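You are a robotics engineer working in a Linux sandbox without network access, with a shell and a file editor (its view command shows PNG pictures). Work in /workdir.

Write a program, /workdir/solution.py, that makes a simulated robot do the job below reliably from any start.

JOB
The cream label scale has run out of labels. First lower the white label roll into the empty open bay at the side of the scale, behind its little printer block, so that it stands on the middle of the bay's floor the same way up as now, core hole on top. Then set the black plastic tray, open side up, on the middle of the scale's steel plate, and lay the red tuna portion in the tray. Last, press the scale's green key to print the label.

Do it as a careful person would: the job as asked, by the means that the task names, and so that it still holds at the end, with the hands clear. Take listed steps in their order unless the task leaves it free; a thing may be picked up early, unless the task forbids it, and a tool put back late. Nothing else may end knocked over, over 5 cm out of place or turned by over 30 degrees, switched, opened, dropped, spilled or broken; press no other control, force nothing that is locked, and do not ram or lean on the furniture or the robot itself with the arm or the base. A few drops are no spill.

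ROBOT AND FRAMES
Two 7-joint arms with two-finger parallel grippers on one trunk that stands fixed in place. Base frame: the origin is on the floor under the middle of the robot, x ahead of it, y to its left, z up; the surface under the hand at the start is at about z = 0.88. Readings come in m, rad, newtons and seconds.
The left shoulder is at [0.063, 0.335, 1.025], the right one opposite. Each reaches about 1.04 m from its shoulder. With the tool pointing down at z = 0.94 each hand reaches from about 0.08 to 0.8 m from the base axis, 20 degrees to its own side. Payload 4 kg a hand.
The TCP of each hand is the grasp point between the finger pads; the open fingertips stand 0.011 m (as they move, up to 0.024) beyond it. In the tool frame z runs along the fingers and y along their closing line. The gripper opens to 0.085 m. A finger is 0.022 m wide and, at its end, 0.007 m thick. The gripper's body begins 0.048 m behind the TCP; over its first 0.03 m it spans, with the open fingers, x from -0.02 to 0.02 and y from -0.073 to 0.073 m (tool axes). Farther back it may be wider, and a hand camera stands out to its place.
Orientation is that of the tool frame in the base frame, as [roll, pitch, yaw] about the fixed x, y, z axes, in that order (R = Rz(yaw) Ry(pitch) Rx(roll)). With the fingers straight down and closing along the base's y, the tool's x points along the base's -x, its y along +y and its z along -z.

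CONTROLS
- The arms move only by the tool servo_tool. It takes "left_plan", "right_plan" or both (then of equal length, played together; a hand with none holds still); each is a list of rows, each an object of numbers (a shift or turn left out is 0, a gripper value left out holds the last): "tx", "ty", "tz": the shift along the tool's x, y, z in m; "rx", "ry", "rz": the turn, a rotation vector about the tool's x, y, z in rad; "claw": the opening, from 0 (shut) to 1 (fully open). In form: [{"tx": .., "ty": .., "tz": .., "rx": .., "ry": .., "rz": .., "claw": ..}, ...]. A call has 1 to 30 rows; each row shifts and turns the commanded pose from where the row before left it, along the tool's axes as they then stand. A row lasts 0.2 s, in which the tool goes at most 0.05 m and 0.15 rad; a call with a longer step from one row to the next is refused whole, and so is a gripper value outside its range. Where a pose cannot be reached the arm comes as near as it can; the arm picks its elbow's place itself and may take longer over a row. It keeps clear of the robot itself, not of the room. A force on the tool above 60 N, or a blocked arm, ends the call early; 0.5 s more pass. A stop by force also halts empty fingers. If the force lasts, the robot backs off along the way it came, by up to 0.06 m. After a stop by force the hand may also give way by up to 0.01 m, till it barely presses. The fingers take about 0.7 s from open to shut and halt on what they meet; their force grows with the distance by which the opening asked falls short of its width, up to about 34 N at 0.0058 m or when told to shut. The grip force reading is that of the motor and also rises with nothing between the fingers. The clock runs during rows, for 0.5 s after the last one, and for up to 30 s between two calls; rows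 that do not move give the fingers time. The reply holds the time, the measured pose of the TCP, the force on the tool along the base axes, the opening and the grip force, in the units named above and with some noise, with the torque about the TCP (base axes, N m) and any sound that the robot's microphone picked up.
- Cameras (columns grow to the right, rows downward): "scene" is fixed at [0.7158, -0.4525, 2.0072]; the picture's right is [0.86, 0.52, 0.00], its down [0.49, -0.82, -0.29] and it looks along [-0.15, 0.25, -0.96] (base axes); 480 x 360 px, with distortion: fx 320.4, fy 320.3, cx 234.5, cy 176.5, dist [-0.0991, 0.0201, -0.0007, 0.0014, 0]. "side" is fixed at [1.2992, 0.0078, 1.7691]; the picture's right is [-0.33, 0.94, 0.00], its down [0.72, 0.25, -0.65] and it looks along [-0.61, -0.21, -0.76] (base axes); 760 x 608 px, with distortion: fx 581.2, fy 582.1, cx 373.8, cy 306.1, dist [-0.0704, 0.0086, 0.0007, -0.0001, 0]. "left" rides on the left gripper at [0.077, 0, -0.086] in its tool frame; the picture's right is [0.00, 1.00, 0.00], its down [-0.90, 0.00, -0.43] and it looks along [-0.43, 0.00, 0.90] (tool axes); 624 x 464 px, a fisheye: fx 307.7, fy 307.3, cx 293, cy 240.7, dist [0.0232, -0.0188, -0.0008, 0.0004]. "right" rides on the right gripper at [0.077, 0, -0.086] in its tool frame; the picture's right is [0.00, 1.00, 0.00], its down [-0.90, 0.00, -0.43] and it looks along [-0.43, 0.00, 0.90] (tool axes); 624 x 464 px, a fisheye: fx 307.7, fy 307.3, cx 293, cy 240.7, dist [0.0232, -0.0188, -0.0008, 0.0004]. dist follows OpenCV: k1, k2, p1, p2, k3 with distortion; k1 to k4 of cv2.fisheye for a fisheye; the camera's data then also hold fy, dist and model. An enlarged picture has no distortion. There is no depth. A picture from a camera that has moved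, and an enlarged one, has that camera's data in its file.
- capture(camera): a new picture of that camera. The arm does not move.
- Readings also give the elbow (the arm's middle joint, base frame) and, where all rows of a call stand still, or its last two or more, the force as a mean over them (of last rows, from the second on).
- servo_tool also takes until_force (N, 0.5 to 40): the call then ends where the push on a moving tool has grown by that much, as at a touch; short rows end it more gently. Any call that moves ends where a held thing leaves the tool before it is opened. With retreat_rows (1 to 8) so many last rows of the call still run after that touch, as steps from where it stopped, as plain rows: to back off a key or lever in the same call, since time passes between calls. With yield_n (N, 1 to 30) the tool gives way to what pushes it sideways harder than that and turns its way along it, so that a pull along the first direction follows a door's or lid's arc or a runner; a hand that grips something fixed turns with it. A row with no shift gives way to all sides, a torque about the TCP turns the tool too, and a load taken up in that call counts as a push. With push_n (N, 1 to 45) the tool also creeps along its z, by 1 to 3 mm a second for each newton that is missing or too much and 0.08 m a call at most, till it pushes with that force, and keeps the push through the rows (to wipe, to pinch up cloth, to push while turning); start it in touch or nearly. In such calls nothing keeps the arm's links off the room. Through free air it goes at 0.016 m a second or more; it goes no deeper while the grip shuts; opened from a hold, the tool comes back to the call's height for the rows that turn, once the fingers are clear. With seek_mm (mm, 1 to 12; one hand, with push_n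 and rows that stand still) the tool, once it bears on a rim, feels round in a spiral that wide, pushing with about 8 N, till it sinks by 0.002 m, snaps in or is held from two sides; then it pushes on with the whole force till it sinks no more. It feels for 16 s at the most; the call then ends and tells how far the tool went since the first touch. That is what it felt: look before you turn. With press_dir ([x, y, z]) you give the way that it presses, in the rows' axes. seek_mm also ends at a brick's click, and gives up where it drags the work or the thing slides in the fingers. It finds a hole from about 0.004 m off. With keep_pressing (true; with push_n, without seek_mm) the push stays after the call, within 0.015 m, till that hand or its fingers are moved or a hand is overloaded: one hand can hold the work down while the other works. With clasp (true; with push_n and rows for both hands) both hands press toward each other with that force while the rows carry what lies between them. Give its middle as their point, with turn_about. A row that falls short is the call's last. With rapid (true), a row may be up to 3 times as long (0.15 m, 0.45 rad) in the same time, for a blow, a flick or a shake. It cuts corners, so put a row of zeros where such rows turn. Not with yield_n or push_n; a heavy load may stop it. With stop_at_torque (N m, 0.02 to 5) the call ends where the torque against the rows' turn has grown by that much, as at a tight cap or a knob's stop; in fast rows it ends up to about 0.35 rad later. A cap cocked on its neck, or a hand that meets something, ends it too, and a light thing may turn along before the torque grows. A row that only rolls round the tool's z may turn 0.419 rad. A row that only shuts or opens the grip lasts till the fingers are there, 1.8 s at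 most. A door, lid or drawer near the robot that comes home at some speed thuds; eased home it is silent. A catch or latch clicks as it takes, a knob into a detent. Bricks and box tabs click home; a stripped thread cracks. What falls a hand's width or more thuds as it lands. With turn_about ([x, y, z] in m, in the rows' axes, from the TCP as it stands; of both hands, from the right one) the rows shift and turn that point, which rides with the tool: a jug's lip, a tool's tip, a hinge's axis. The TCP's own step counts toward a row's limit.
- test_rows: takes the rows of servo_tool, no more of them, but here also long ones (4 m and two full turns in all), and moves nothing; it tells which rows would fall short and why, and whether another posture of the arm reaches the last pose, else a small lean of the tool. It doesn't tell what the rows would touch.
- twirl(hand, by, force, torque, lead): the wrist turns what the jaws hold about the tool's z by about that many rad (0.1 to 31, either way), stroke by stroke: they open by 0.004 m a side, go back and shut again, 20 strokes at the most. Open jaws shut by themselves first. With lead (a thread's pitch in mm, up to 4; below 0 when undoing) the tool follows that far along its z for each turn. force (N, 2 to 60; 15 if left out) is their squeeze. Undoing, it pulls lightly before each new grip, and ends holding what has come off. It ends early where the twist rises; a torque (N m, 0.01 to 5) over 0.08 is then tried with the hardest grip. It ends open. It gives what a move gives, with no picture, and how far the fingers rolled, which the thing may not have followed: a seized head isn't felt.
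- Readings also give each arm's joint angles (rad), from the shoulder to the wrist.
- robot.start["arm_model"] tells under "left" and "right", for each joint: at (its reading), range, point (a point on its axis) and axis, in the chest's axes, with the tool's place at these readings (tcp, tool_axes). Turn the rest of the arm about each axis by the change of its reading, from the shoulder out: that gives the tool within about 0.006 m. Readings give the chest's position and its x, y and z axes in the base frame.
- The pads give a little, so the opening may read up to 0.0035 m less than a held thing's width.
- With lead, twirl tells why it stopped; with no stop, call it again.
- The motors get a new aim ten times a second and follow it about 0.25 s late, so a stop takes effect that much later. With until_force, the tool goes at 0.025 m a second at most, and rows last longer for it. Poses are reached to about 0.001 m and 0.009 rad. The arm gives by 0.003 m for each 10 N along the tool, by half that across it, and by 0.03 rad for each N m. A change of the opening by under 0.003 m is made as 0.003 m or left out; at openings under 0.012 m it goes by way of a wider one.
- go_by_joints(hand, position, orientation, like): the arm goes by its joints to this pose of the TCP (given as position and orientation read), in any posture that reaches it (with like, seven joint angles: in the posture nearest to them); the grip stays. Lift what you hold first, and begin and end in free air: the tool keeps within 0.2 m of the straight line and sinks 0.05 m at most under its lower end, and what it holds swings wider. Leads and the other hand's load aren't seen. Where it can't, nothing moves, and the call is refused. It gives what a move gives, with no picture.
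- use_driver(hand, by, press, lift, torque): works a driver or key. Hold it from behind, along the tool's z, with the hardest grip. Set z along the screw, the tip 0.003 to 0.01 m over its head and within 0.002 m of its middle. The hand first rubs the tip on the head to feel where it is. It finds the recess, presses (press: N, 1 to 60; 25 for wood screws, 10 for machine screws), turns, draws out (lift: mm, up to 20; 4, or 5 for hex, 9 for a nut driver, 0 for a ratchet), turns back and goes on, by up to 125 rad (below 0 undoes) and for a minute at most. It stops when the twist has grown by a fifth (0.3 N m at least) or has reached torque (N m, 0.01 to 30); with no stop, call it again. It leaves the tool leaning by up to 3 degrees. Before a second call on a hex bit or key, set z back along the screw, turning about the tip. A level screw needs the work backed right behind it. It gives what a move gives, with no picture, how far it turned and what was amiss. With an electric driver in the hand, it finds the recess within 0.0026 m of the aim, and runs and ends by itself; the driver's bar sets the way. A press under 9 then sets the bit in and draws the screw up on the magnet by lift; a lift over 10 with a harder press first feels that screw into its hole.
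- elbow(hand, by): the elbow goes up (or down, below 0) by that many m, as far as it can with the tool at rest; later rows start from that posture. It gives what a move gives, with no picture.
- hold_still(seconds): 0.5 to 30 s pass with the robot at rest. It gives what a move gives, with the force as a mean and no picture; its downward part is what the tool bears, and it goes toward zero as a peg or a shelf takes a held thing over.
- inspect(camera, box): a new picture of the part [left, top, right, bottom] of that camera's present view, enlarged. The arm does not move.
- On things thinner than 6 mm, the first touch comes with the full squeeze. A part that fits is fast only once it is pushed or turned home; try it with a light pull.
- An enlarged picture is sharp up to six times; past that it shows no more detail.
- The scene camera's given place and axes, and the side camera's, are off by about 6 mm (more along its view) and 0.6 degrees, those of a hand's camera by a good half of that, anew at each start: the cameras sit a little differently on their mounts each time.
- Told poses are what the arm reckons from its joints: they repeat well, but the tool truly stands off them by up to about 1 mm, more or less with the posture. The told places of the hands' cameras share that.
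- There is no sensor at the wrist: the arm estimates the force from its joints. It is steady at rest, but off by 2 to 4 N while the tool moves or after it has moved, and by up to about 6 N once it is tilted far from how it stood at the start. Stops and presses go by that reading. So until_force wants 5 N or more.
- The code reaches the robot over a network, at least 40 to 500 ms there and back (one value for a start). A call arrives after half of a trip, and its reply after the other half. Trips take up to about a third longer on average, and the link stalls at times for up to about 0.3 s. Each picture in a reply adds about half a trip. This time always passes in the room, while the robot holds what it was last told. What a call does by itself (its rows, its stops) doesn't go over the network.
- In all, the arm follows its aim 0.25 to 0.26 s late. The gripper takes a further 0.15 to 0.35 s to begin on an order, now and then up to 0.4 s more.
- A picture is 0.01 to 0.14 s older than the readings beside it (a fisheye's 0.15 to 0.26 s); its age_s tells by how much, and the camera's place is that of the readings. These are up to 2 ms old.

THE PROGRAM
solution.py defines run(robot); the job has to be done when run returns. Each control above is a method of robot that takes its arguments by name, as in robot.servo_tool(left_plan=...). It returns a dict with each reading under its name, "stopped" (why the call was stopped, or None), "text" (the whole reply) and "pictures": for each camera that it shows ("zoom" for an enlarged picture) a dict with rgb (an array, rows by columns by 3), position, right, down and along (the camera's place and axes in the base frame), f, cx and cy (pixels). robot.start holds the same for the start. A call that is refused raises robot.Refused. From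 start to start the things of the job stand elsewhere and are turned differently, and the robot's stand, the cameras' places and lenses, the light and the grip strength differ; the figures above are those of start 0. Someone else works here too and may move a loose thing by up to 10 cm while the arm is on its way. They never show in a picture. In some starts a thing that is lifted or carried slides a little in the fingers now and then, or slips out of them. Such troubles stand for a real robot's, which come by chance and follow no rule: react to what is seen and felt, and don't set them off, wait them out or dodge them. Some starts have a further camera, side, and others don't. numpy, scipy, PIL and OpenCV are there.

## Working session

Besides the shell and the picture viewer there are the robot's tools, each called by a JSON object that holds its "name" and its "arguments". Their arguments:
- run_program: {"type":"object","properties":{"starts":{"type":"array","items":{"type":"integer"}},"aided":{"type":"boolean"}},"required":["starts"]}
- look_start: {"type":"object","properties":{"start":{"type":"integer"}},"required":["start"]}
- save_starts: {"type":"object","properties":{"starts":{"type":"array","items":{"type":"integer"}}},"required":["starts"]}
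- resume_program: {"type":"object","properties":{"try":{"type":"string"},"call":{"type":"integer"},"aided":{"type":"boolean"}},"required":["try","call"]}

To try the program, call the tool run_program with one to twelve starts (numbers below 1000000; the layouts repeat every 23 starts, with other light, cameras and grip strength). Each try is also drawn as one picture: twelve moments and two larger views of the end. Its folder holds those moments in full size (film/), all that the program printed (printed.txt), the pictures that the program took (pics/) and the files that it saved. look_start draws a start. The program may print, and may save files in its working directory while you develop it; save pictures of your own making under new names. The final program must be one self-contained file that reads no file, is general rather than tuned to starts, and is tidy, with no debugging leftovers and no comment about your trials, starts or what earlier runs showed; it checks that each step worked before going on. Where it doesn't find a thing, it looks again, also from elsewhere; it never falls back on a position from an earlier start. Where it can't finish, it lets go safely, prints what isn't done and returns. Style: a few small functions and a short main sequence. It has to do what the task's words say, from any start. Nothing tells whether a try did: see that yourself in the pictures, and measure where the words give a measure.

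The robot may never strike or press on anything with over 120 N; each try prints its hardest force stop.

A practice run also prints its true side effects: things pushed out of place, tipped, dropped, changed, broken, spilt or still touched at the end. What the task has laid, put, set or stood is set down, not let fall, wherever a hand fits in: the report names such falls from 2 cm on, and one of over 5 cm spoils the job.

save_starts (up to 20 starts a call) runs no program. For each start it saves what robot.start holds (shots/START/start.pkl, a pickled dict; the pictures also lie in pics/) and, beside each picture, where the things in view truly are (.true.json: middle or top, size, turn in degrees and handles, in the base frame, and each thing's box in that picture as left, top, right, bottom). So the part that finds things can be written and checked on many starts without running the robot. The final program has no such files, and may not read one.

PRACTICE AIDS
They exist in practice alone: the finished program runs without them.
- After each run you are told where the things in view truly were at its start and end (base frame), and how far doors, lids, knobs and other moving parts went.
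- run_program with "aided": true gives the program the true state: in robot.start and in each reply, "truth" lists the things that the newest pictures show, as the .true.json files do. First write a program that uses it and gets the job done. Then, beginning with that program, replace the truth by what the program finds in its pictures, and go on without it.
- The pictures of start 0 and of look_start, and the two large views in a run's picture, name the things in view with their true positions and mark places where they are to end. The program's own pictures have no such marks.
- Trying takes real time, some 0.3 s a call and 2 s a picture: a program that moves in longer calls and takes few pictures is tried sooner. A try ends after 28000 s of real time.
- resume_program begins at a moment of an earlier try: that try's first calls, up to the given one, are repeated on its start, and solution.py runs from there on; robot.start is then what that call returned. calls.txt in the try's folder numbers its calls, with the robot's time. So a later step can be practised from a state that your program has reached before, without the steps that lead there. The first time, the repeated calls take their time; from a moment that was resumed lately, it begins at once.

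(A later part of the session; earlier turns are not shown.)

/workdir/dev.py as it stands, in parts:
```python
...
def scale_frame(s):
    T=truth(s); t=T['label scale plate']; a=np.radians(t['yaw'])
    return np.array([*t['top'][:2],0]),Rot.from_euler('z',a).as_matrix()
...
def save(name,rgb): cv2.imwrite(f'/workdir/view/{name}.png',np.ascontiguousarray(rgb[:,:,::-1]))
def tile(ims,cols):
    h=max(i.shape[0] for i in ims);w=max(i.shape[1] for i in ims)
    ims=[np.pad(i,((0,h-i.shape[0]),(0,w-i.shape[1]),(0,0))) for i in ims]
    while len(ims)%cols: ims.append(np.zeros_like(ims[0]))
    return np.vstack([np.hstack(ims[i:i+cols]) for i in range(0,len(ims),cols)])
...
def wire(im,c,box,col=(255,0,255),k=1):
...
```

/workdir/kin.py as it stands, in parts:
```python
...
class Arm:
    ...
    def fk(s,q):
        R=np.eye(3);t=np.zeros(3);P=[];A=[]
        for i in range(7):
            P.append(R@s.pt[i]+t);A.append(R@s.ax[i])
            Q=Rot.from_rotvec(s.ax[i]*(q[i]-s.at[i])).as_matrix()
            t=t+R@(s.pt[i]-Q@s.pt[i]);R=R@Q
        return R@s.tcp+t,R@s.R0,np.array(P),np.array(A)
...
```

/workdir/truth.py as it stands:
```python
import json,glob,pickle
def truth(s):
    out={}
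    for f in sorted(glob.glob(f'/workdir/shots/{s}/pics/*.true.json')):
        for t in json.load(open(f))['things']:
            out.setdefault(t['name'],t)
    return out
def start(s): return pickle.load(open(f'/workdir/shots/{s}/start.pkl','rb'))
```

View /workdir/start0/pics/000_scene.png

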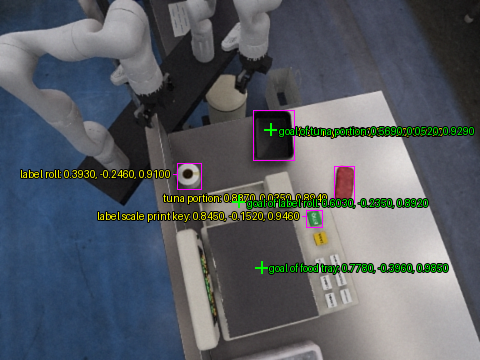

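View /workdir/start0/pics/000_side.png

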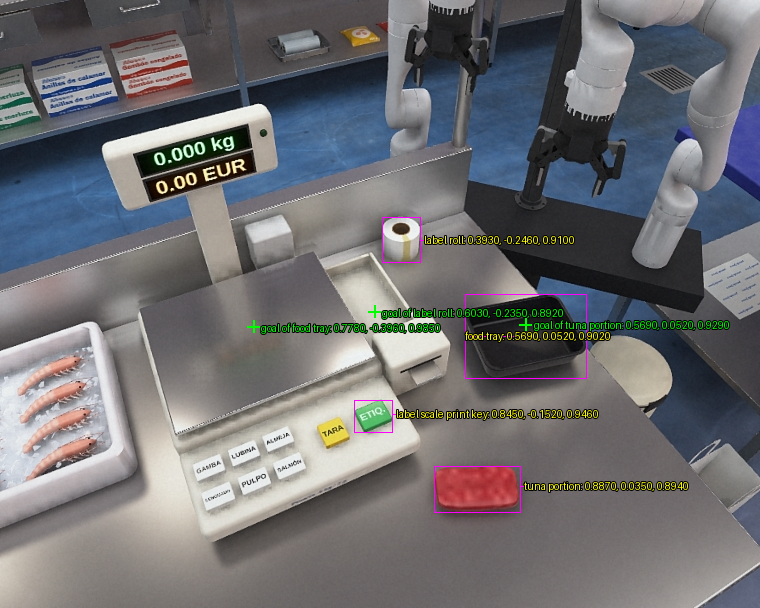

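```bash
cd /workdir && cat > /tmp/lay.py <<'E'
import sys; sys.path.insert(0,'/workdir')
from dev import *
for s in range(23):
    T=truth(s); o,R=scale_frame(s); st=start(s)
    def f(n):
        t=T.get(n)
        if not t: return '   -   '
        p=R.T@(np.array(t.get('centre',t.get('top')))-o)
        return f"({p[0]:.3f},{p[1]:.3f},{(t.get('yaw',0)-T['label scale plate']['yaw']+90)%180-90:4.0f})"
    rb=R.T@(-o)
    print(s,'yaw',round(T['label scale plate']['yaw'],1),'rob',rb[:2].round(3),'roll',f('label roll'),'tray',f('food tray'),'tuna',f('tuna portion'), 'cams',list(st['pictures']))
print(json.dumps(truth(0),indent=0)[:2500])
st=start(0); print(st.keys()); print(st['arm_model'])
ims=[start(s)['pictures']['scene']['rgb'] for s in range(12)]
save('sc12',tile(ims,4))
ims=[start(s)['pictures']['scene']['rgb'] for s in range(12,24)]
save('sc24',tile(ims,4))
E
python /tmp/lay.py
```

```text
0 yaw 135.0 rob [0.83 0.27] roll (0.378,0.166,  76) tray (0.465,-0.169, -12) tuna (0.228,-0.382, -25) cams ['scene', 'right', 'left', 'side']
1 yaw 135.0 rob [0.78 0.32] roll (0.472,0.163, -16) tray (0.414,-0.240,  26) tuna (0.432,-0.483,  81) cams ['scene', 'right', 'left', 'side']
2 yaw 135.0 rob [0.83 0.32] roll (0.366,0.037, -21) tray (0.484,-0.148,  79) tuna (0.549,-0.392, -87) cams ['scene', 'right', 'left', 'side']
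3 yaw 180.0 rob [0.83 0.27] roll (0.399,-0.150,  19) tray (0.286,-0.468, -49) tuna (0.542,-0.568,  80) cams ['scene', 'right', 'left', 'side']
4 yaw 180.0 rob [0.83 0.27] roll (0.469,-0.073, -34) tray (0.292,-0.270, -77) tuna (0.218,-0.611,  84) cams ['scene', 'right', 'left', 'side']
5 yaw 180.0 rob [0.88 0.32] roll (0.548,0.035, -88) tray (0.479,-0.283,  78) tuna (0.312,-0.482,  -7) cams ['scene', 'right', 'left', 'side']
6 yaw 135.0 rob [0.829 0.32 ] roll (0.407,0.123, -25) tray (0.424,-0.252, -59) tuna (0.501,-0.618, -85) cams ['scene', 'right', 'left', 'side']
7 yaw 135.0 rob [0.83 0.27] roll (0.542,0.092, -80) tray (0.461,-0.300, -89) tuna (0.317,-0.477,  70) cams ['scene', 'right', 'left', 'side']
8 yaw 135.0 rob [0.83 0.27] roll (0.366,0.067, -46) tray (0.441,-0.082,   7) tuna (0.378,-0.392,  67) cams ['scene', 'right', 'left', 'side']
9 yaw 180.0 rob [0.83 0.32] roll (0.463,0.151, -53) tray (0.384,-0.246, -25) tuna (0.191,-0.483,  72) cams ['scene', 'right', 'left', 'side']
10 yaw 135.0 rob [0.83 0.27] roll (0.464,-0.243,  73) tray (0.361,-0.437,  69) tuna (0.417,-0.629,  17) cams ['scene', 'right', 'left', 'side']
11 yaw 180.0 rob [0.83 0.32] roll (0.374,0.096, -38) tray (0.412,-0.073,   5) tuna (0.399,-0.379,  59) cams ['scene', 'right', 'left', 'side']
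12 yaw 180.0 rob [0.83 0.27] roll (0.423,-0.125,  64) tray (0.315,-0.345,  10) tuna (0.150,-0.558,  58) cams ['scene', 'right', 'left', 'side']
13 yaw 180.0 rob [0.88 0.37] roll (0.534,0.160,  87) tray (0.502,-0.124, -11) tuna (0.238,-0.432,  87) cams ['scene', 'right', 'left', 'side']
14 yaw 135.0 rob [0.829 0.32 ] roll (0.513,0.011, -29) tray (0.401,-0.218, -29) tuna (0.454,-0.461, -11) cams ['scene', 'right', 'left', 'side']
15 yaw 135.0 rob [0.83 0.32] roll (0.447,-0.020,  13) tray (0.482,-0.168,   7) tuna (0.511,-0.385,  64) cams ['scene', 'right', 'left', 'side']
16 yaw 180.0 rob [0.83 0.37] roll (0.403,0.127, -16) tray (0.462,-0.167, -77) tuna (0.174,-0.396,  55) cams ['scene', 'right', 'left', 'side']
17 yaw 180.0 rob [0.83 0.32] roll (0.495,-0.074,  54) tray (0.376,-0.286,  89) tuna (0.282,-0.493,  -6) cams ['scene', 'right', 'left', 'side']
18 yaw 180.0 rob [0.83 0.32] roll (0.389,0.155,  66) tray (0.445,-0.328,  -1) tuna (0.314,-0.564, -78) cams ['scene', 'right', 'left', 'side']
19 yaw 135.0 rob [0.829 0.32 ] roll (0.381,0.077,  50) tray (0.463,-0.111,  21) tuna (0.194,-0.407,  -5) cams ['scene', 'right', 'left', 'side']
20 yaw 135.0 rob [0.829 0.32 ] roll (0.396,-0.098, -20) tray (0.497,-0.292,  75) tuna (0.296,-0.508,  64) cams ['scene', 'right', 'left', 'side']
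21 yaw 180.0 rob [0.83 0.27] roll (0.457,0.090,  61) tray (0.424,-0.311,  79) tuna (0.477,-0.572,  34) cams ['scene', 'right', 'left', 'side']
22 yaw 180.0 rob [0.88 0.32] roll (0.542,0.075,  -5) tray (0.382,-0.377, -84) tuna (0.185,-0.443, -85) cams ['scene', 'right', 'left', 'side']
{
"label roll": {
"name": "label roll",
"centre": [
0.393,
-0.246,
0.91
],
"size": [
0.08,
0.08,
0.06
],
"yaw": -149.0,
"tilt": 0,
"foot_top_z": [
0.88,
0.94
],
"box": [
30,
94,
109,
173
]
},
"label roll bay": {
"name": "label roll bay",
"top": [
0.603,
-0.235,
0.892
],
"size": [
0.1,
0.14
],
"yaw": 135.0
},
"food tray": {
"name": "food tray",
"centre": [
0.569,
0.052,
0.902
],
"size": [
0.19,
0.14,
0.045
],
"yaw": -57.0,
"tilt": 0,
"foot_top_z": [
0.88,
0.925
],
"box": [
202,
177,
376,
322
]
},
"label scale plate": {
"name": "label scale plate",
"top": [
0.778,
-0.396,
0.985
],
"size": [
0.32,
0.26
],
"yaw": 135.0
},
"tuna portion": {
"name": "tuna portion",
"centre": [
0.887,
0.035,
0.894
],
"size": [
0.131,
0.067,
0.028
],
"yaw": -70.0,
"tilt": 0,
"foot_top_z": [
0.88,
0.908
],
"box": [
244,
373,
315,
407
]
},
"label scale print key": {
"name": "label scale print key",
"centre": [
0.845,
-0.152,
0.946
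],
"handles": [
[
0.845,
-0.152,
0.953
]
],
"moves": "slides",
"axis": [
0.0,
0.0,
-1.0
],
"now": -0.0,
"shut_open": [
0.0,
0.005
],
"box": [
161,
381,
194,
408
]
}
}
dict_keys(['stopped', 'text', 'time', 'left_position', 'left_orientation', 'left_contact_force', 'left_torque', 'left_finger_gap', 'left_grip_force', 'left_joint angles', 'left_elbow', 'right_position', 'right_orientation', 'right_contact_force', 'right_torque', 'right_finger_gap', 'right_grip_force', 'right_joint angles', 'right_elbow', 'chest position', 'chest axes', 'pictures', 'arm_model'])
{'left': {'at': [0.53617, 0.44925, -0.1398, 0.84264, 0.06283, 1.85232, 2.49687], 'range': [[-3.05433, 3.05433], [-2.19911, 2.19911], [-3.05433, 3.05433], [0.03491, 2.53073], [-3.05433, 3.05433], [-2.04204, 2.04204], [-3.05433, 3.05433]], 'point': [[0.06, 0.33, -0.1284], [0.0627, 0.3346, 0.0], [0.1445, 0.2934, 0.1895], [0.2192, 0.2417, 0.3794], [0.3753, 0.1164, 0.4378], [0.4565, 0.0551, 0.4673], [0.4565, 0.0549, 0.2999]], 'axis': [[0.0, 0.0, -1.0], [0.5109, 0.8596, 0.0], [0.3733, -0.2219, 0.9008], [0.6138, 0.7872, -0.0605], [0.7677, -0.5772, 0.2785], [0.601, 0.7993, -0.0001], [0.0005, -0.0005, -1.0]], 'slides': [False, False, False, False, False, False, False], 'tcp': [0.4565, 0.0548, 0.1578], 'tool_axes': [[-1.0, 0.0, -0.0005], [0.0, 1.0, -0.0005], [0.0005, -0.0005, -1.0]]}, 'right': {'at': [0.49532, -0.00803, 0.0288, 1.2233, 0.00017, 1.92615, 2.67542], 'range': [[-3.05433, 3.05433], [-2.19911, 2.19911], [-3.05433, 3.05433], [0.03491, 2.53073], [-3.05433, 3.05433], [-2.04204, 2.04204], [-3.05433, 3.05433]], 'point': [[0.06, -0.33, -0.1284], [0.0626, -0.3347, 0.0], [0.0641, -0.3411, 0.2104], [0.0597, -0.3363, 0.4207], [0.2314, -0.2427, 0.4933], [0.32, -0.1979, 0.5302], [0.32, -0.1977, 0.3627]], 'axis': [[0.0, 0.0, 1.0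], [-0.4752, 0.8799, 0.0], [0.0071, 0.0038, -1.0], [-0.4497, 0.8932, 0.0002], [-0.8373, -0.4215, -0.3481], [-0.4497, 0.8932, 0.0001], [-0.0001, -0.0002, 1.0]], 'slides': [False, False, False, False, False, False, False], 'tcp': [0.32, -0.1977, 0.2207], 'tool_axes': [[-1.0, -0.0002, -0.0001], [-0.0002, 1.0, 0.0002], [0.0001, 0.0002, -1.0]]}}
```

View /workdir/view/sc12.png

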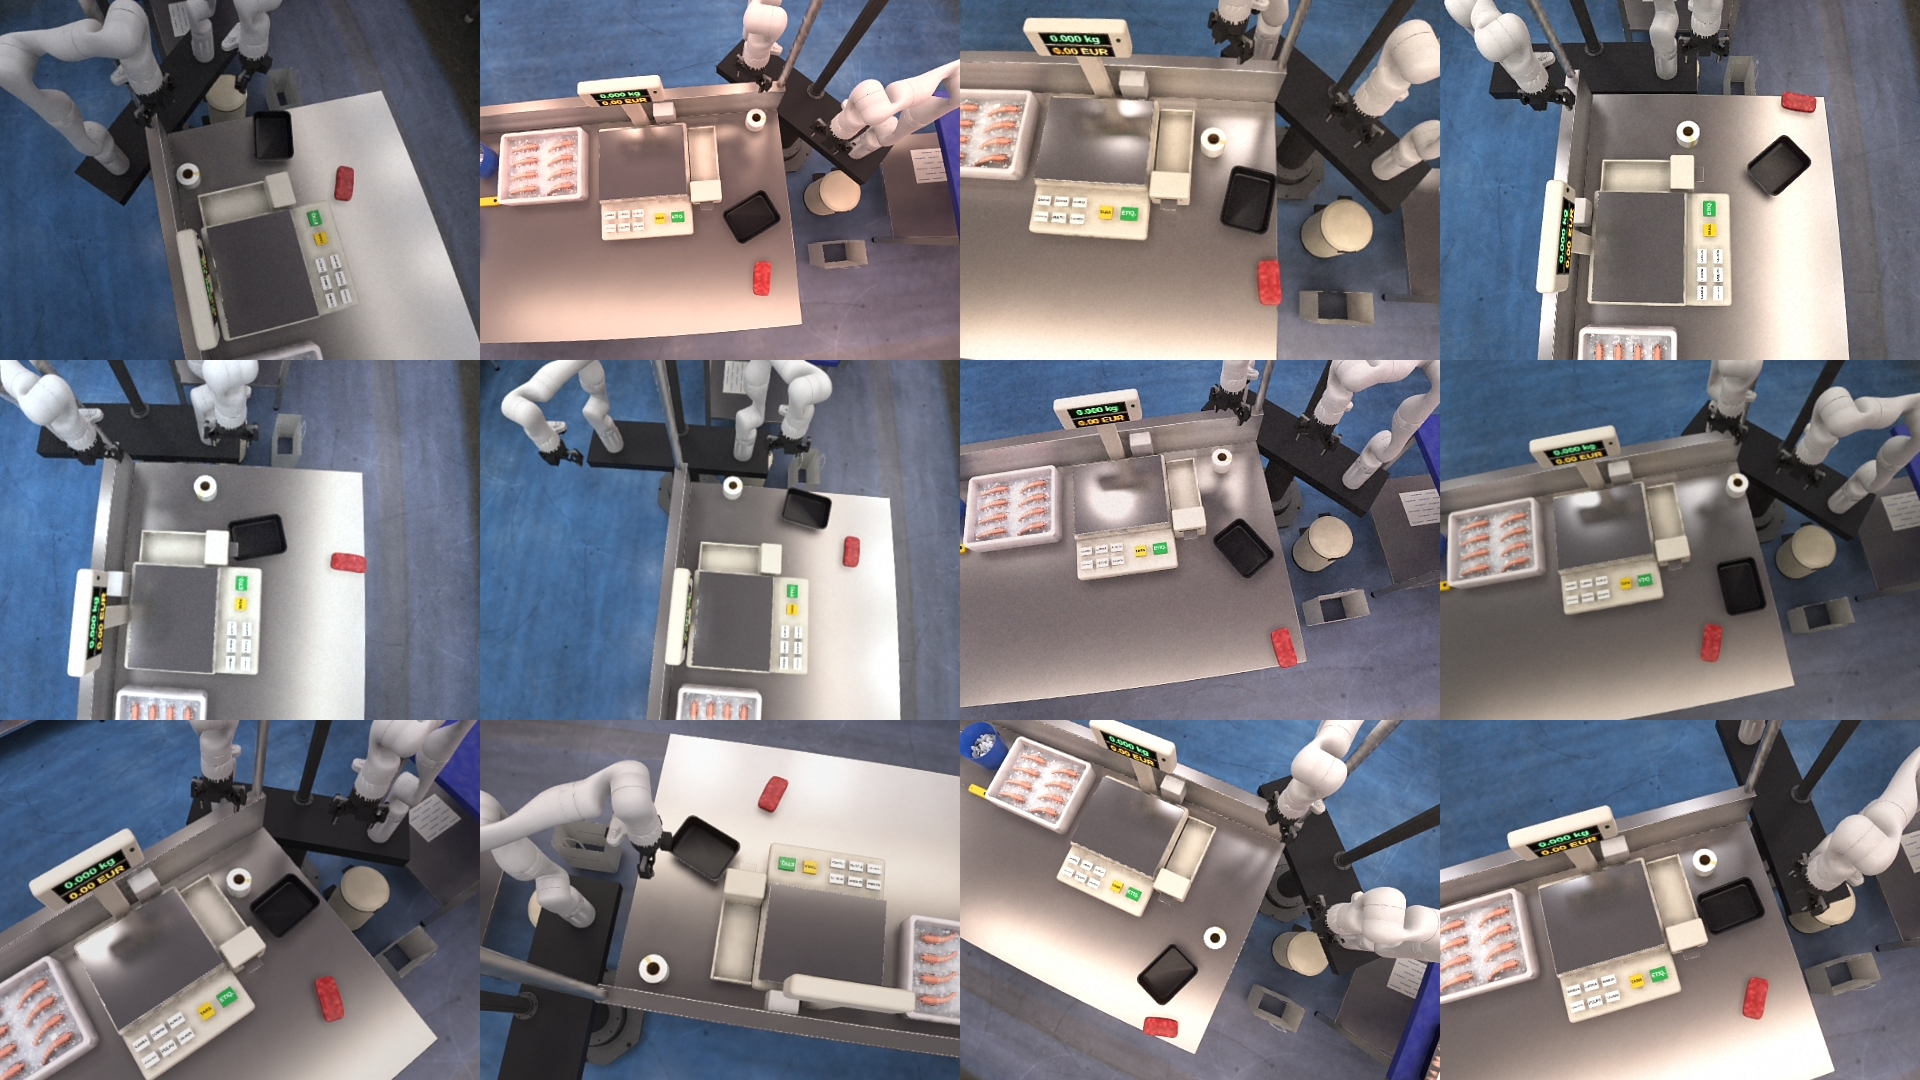

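```bash
cd /workdir && cat > /tmp/a.py <<'E'
import sys; sys.path.insert(0,'/workdir')
from dev import *
for n in ['label roll','food tray','tuna portion']:
    S=np.array([truth(s)[n]['size'] for s in range(40)]); print(n,S.min(0),S.max(0))
sv=pickle.load(open('survey.pkl','rb')); print(list(sv))
save('hv',tile([sv[k]['rgb'] for k in ['roll1','tray1','tuna1','bay1','key1','claw0']],3))
for s in range(0,23):
    st=start(s); print(s,st['left_position'],st['left_joint angles'],st['right_position'],st['right_joint angles'])
E
python /tmp/a.py
```

```text
label roll [0.08 0.08 0.06] [0.08 0.08 0.06]
food tray [0.19  0.14  0.045] [0.19  0.14  0.045]
tuna portion [0.131 0.067 0.028] [0.131 0.067 0.028]
['bay1', 'bay2', 'bay3', 'key1', 'key2', 'key3', 'plate1', 'disp1', 'disp2', 'pole1', 'roll1', 'roll2', 'tray1', 'tray2', 'tray3', 'tuna1', 'tuna2', 'tuna3', 'claw0.8', 'claw0.55', 'claw0.25', 'claw0']
0 [0.4563, 0.0548, 1.1826] [0.536, 0.449, -0.14, 0.843, 0.063, 1.852, 2.498] [0.32, -0.1978, 1.2456] [0.496, -0.009, 0.03, 1.223, 0.0, 1.927, 2.676]
1 [0.3425, 0.1549, 1.1828] [0.665, 0.047, 0.122, 1.372, -0.007, 1.721, 2.597] [0.3361, -0.1685, 1.1821] [0.494, 0.023, -0.031, 1.401, 0.0, 1.719, 2.616]
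2 [0.3498, 0.1401, 1.1825] [0.614, 0.084, 0.042, 1.333, -0.003, 1.724, 2.567] [0.4019, -0.2231, 1.183] [2.354, -0.368, 1.569, 1.33, 0.379, 1.794, 2.443]
3 [0.298, 0.4538, 1.1824] [-1.311, -0.115, -0.693, 1.499, -0.073, 1.731, -2.531] [0.4585, 0.0295, 1.1821] [0.733, 0.637, 0.009, 0.513, -0.007, 1.993, 2.41]
4 [0.3202, 0.4389, 1.2204] [-0.454, -0.047, -0.049, 1.344, -0.002, 1.845, -2.737] [0.3707, 0.063, 1.1826] [0.792, 0.515, -0.255, 0.745, 0.131, 1.892, 2.168]
5 [0.3185, 0.4402, 1.2055] [-0.552, -0.058, -0.131, 1.403, -0.007, 1.796, -2.721] [0.3738, -0.3353, 1.1294] [-1.869, -0.281, -1.431, 1.567, -0.278, 1.613, -2.709]
6 [0.3589, 0.1133, 1.1822] [0.538, 0.145, -0.108, 1.265, 0.016, 1.733, 2.499] [0.4306, -0.1617, 1.1826] [0.051, 0.278, -0.553, 1.136, 0.148, 1.765, 2.583]
7 [0.3672, 0.0815, 1.2234] [0.571, 0.237, -0.157, 1.016, 0.038, 1.89, 2.429] [0.3326, -0.1758, 1.1827] [-0.211, 0.033, -0.744, 1.398, 0.023, 1.719, 2.611]
8 [0.3619, 0.102, 1.1822] [0.546, 0.171, -0.124, 1.234, 0.021, 1.742, 2.475] [0.3783, -0.2616, 1.1826] [-0.922, 0.23, -1.44, 1.36, 0.232, 1.745, 2.669]
9 [0.3518, 0.4138, 1.1827] [-0.335, -0.016, -0.049, 1.438, 0.0, 1.719, -2.857] [0.3735, -0.3355, 1.1293] [-1.906, -0.363, -1.351, 1.569, -0.356, 1.651, -2.602]
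10 [0.3442, 0.1529, 1.1823] [0.581, 0.058, 0.031, 1.363, -0.002, 1.723, 2.588] [0.3443, -0.1528, 1.1827] [-0.302, 0.134, -1.002, 1.34, 0.113, 1.726, 2.463]
11 [0.3034, 0.451, 1.2215] [-0.459, -0.073, 0.005, 1.365, 0.002, 1.847, -2.676] [0.3734, -0.3359, 1.1291] [-1.906, -0.363, -1.351, 1.569, -0.356, 1.649, -2.602]
12 [0.3671, 0.4006, 1.1827] [-2.138, -0.276, -1.445, 1.386, -0.281, 1.78, -2.505] [0.3719, 0.0577, 1.182] [0.829, 0.497, -0.141, 0.766, 0.07, 1.881, 2.21]
13 [0.3763, 0.4665, 1.1825] [-0.059, 0.077, 0.396, 1.347, -0.03, 1.726, -2.693] [0.459, 0.0297, 1.1827] [0.731, 0.639, -0.002, 0.508, 0.002, 1.995, 2.41]
14 [0.3466, 0.1465, 1.1823] [0.483, 0.073, -0.093, 1.347, 0.007, 1.723, 2.567] [0.4237, -0.1789, 1.1829] [-0.112, 0.265, -0.723, 1.178, 0.176, 1.758, 2.585]
15 [0.3462, 0.146, 1.208] [0.384, 0.091, -0.209, 1.246, 0.019, 1.806, 2.553] [0.4243, -0.1769, 1.218] [0.047, 0.265, -0.529, 1.03, 0.14, 1.876, 2.623]
16 [0.3196, 0.4938, 1.1822] [-0.51, -0.01, 0.056, 1.433, 0.0, 1.719, -2.576] [0.3713, 0.0614, 1.1829] [0.897, 0.497, 0.0, 0.756, 0.0, 1.887, 2.244]
17 [0.3194, 0.3305, 1.2111] [1.227, -0.255, 0.881, 1.452, 0.202, 1.848, 2.836] [0.4598, 0.0191, 1.1824] [0.698, 0.611, -0.058, 0.562, 0.037, 1.969, 2.41]
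18 [0.334, 0.4287, 1.2262] [-0.208, -0.028, 0.134, 1.307, 0.005, 1.862, -2.796] [0.3736, -0.3356, 1.1295] [-1.906, -0.363, -1.351, 1.567, -0.356, 1.651, -2.602]
19 [0.3683, 0.0742, 1.2124] [0.637, 0.239, -0.075, 1.047, 0.017, 1.854, 2.436] [0.3097, -0.2131, 1.1824] [1.625, -0.209, 0.93, 1.524, 0.171, 1.742, 2.468]
20 [0.3563, 0.1219, 1.1824] [0.599, 0.124, -0.014, 1.29, 0.002, 1.73, 2.529] [0.3969, -0.2318, 1.1821] [-0.66, 0.288, -1.309, 1.295, 0.281, 1.763, 2.559]
21 [0.2661, 0.3751, 1.2366] [-0.998, -0.232, -0.503, 1.403, -0.119, 1.939, -2.677] [0.3713, 0.0591, 1.1826] [0.794, 0.504, -0.232, 0.759, 0.117, 1.887, 2.182]
22 [0.2714, 0.3709, 1.2243] [-1.494, -0.333, -0.74, 1.44, -0.243, 1.946, -2.449] [0.4601, 0.0036, 1.1828] [0.679, 0.572, -0.038, 0.63, 0.021, 1.939, 2.438]
```

View /workdir/view/hv.png

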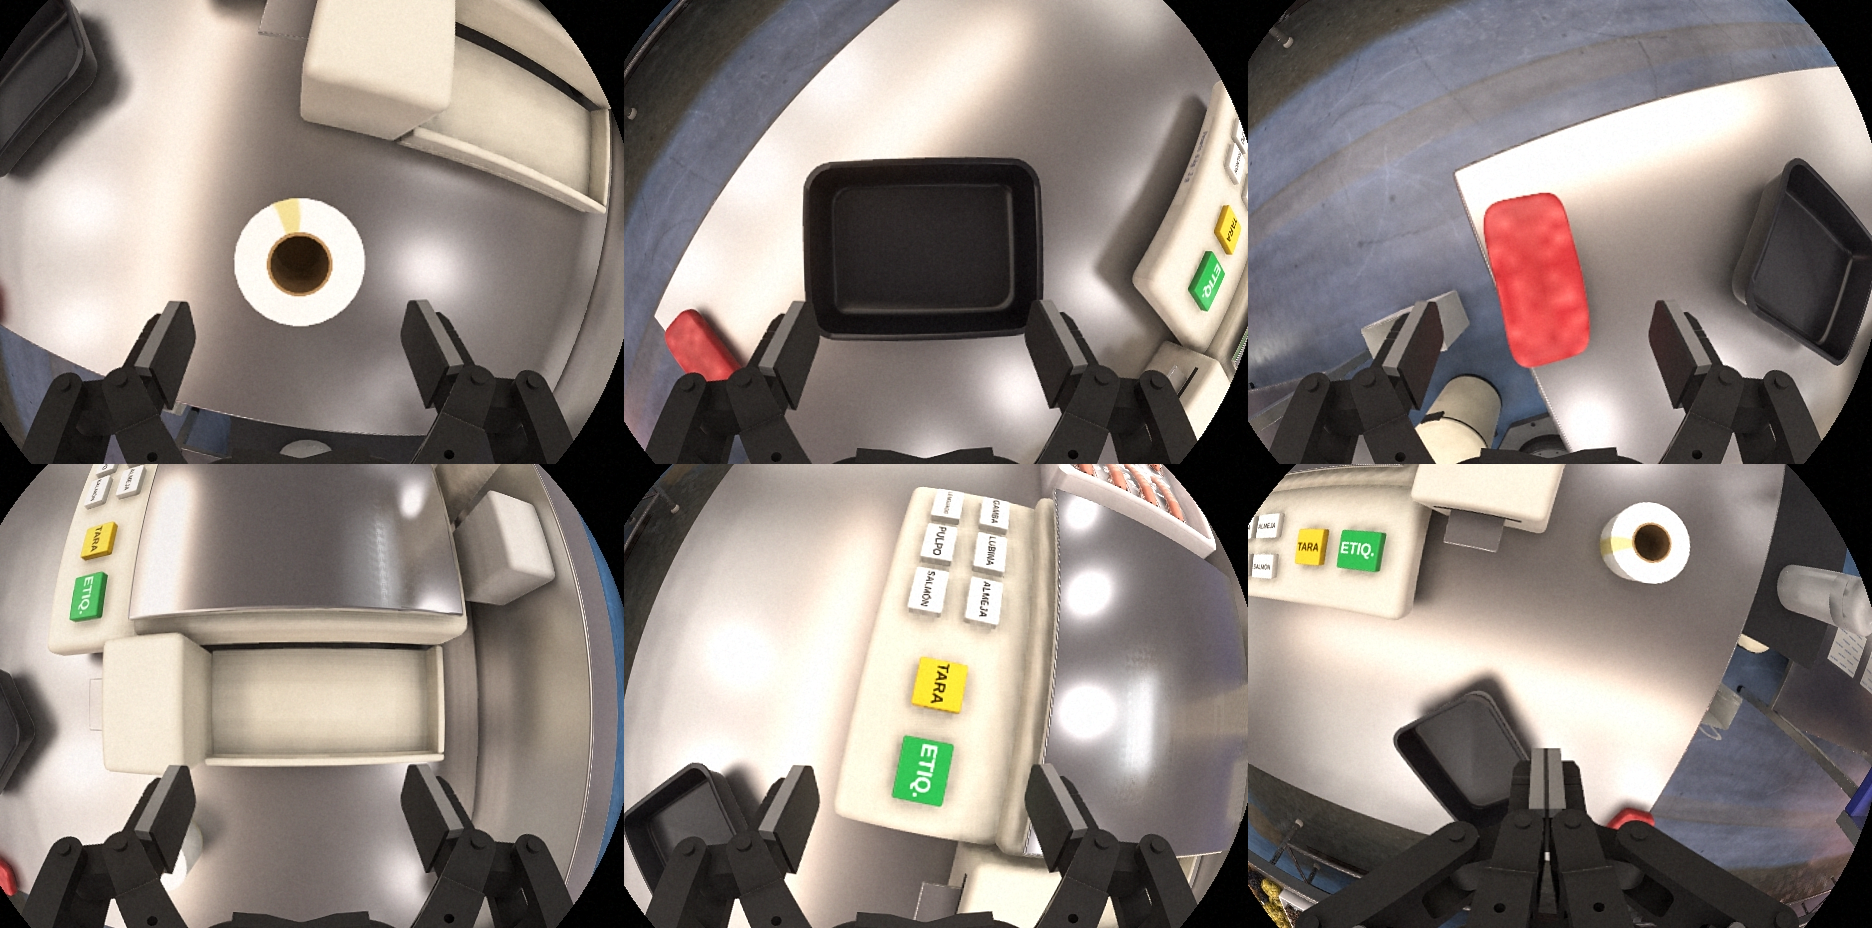

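```bash
cd /workdir && cat > /tmp/a.py <<'E'
import sys; sys.path.insert(0,'/workdir')
from dev import *
from kin import *
ims=[]
for s,cam in [(0,'side'),(5,'side'),(5,'scene'),(11,'scene')]:
    c=start(s)['pictures'][cam]; k=1 if cam=='side' else 2
    im=cv2.resize(c['rgb'],None,fx=k,fy=k,interpolation=cv2.INTER_CUBIC)
    wire(im,c,(-0.03,0.03,-0.03,0.03,0.74,1.7),k=k); wire(im,c,(-0.1,0.14,-0.45,0.45,0.70,0.74),(0,255,0),k=k)
    ims.append(im)
save('mast',tile(ims,2))
for h in('left','right'):
    a=Arm(start(0),h); p,R,P,A=a.fk(np.zeros(7)); print(h,p.round(4),R.round(3),P.round(4),A.round(3),sep='\n')
E
python /tmp/a.py
```

```text
left
[0.0599 0.3287 2.0693]
[[-1.  0. -0.]
 [-0. -1.  0.]
 [-0.  0.  1.]]
[[0.0599 0.33   0.8963]
 [0.0599 0.3353 1.0247]
 [0.0599 0.3417 1.2351]
 [0.0599 0.3354 1.4455]
 [0.0599 0.329  1.6539]
 [0.0599 0.3288 1.7598]
 [0.0599 0.3287 1.9272]]
[[ 0.  0. -1.]
 [ 0.  1.  0.]
 [-0. -0.  1.]
 [ 0.  1. -0.]
 [-0.  0.  1.]
 [-0.  1. -0.]
 [-0.  0.  1.]]
right
[ 0.0597 -0.3286  2.0693]
[[-1.  0. -0.]
 [-0. -1.  0.]
 [-0.  0.  1.]]
[[ 0.0599 -0.33    0.8963]
 [ 0.06   -0.3354  1.0247]
 [ 0.0599 -0.3417  1.2351]
 [ 0.0598 -0.3354  1.4454]
 [ 0.0598 -0.329   1.6539]
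 [ 0.0598 -0.3288  1.7598]
 [ 0.0597 -0.3286  1.9273]]
[[ 0.  0.  1.]
 [ 0.  1.  0.]
 [ 0. -0. -1.]
 [ 0.  1. -0.]
 [ 0. -0. -1.]
 [ 0.  1. -0.]
 [ 0. -0. -1.]]
```

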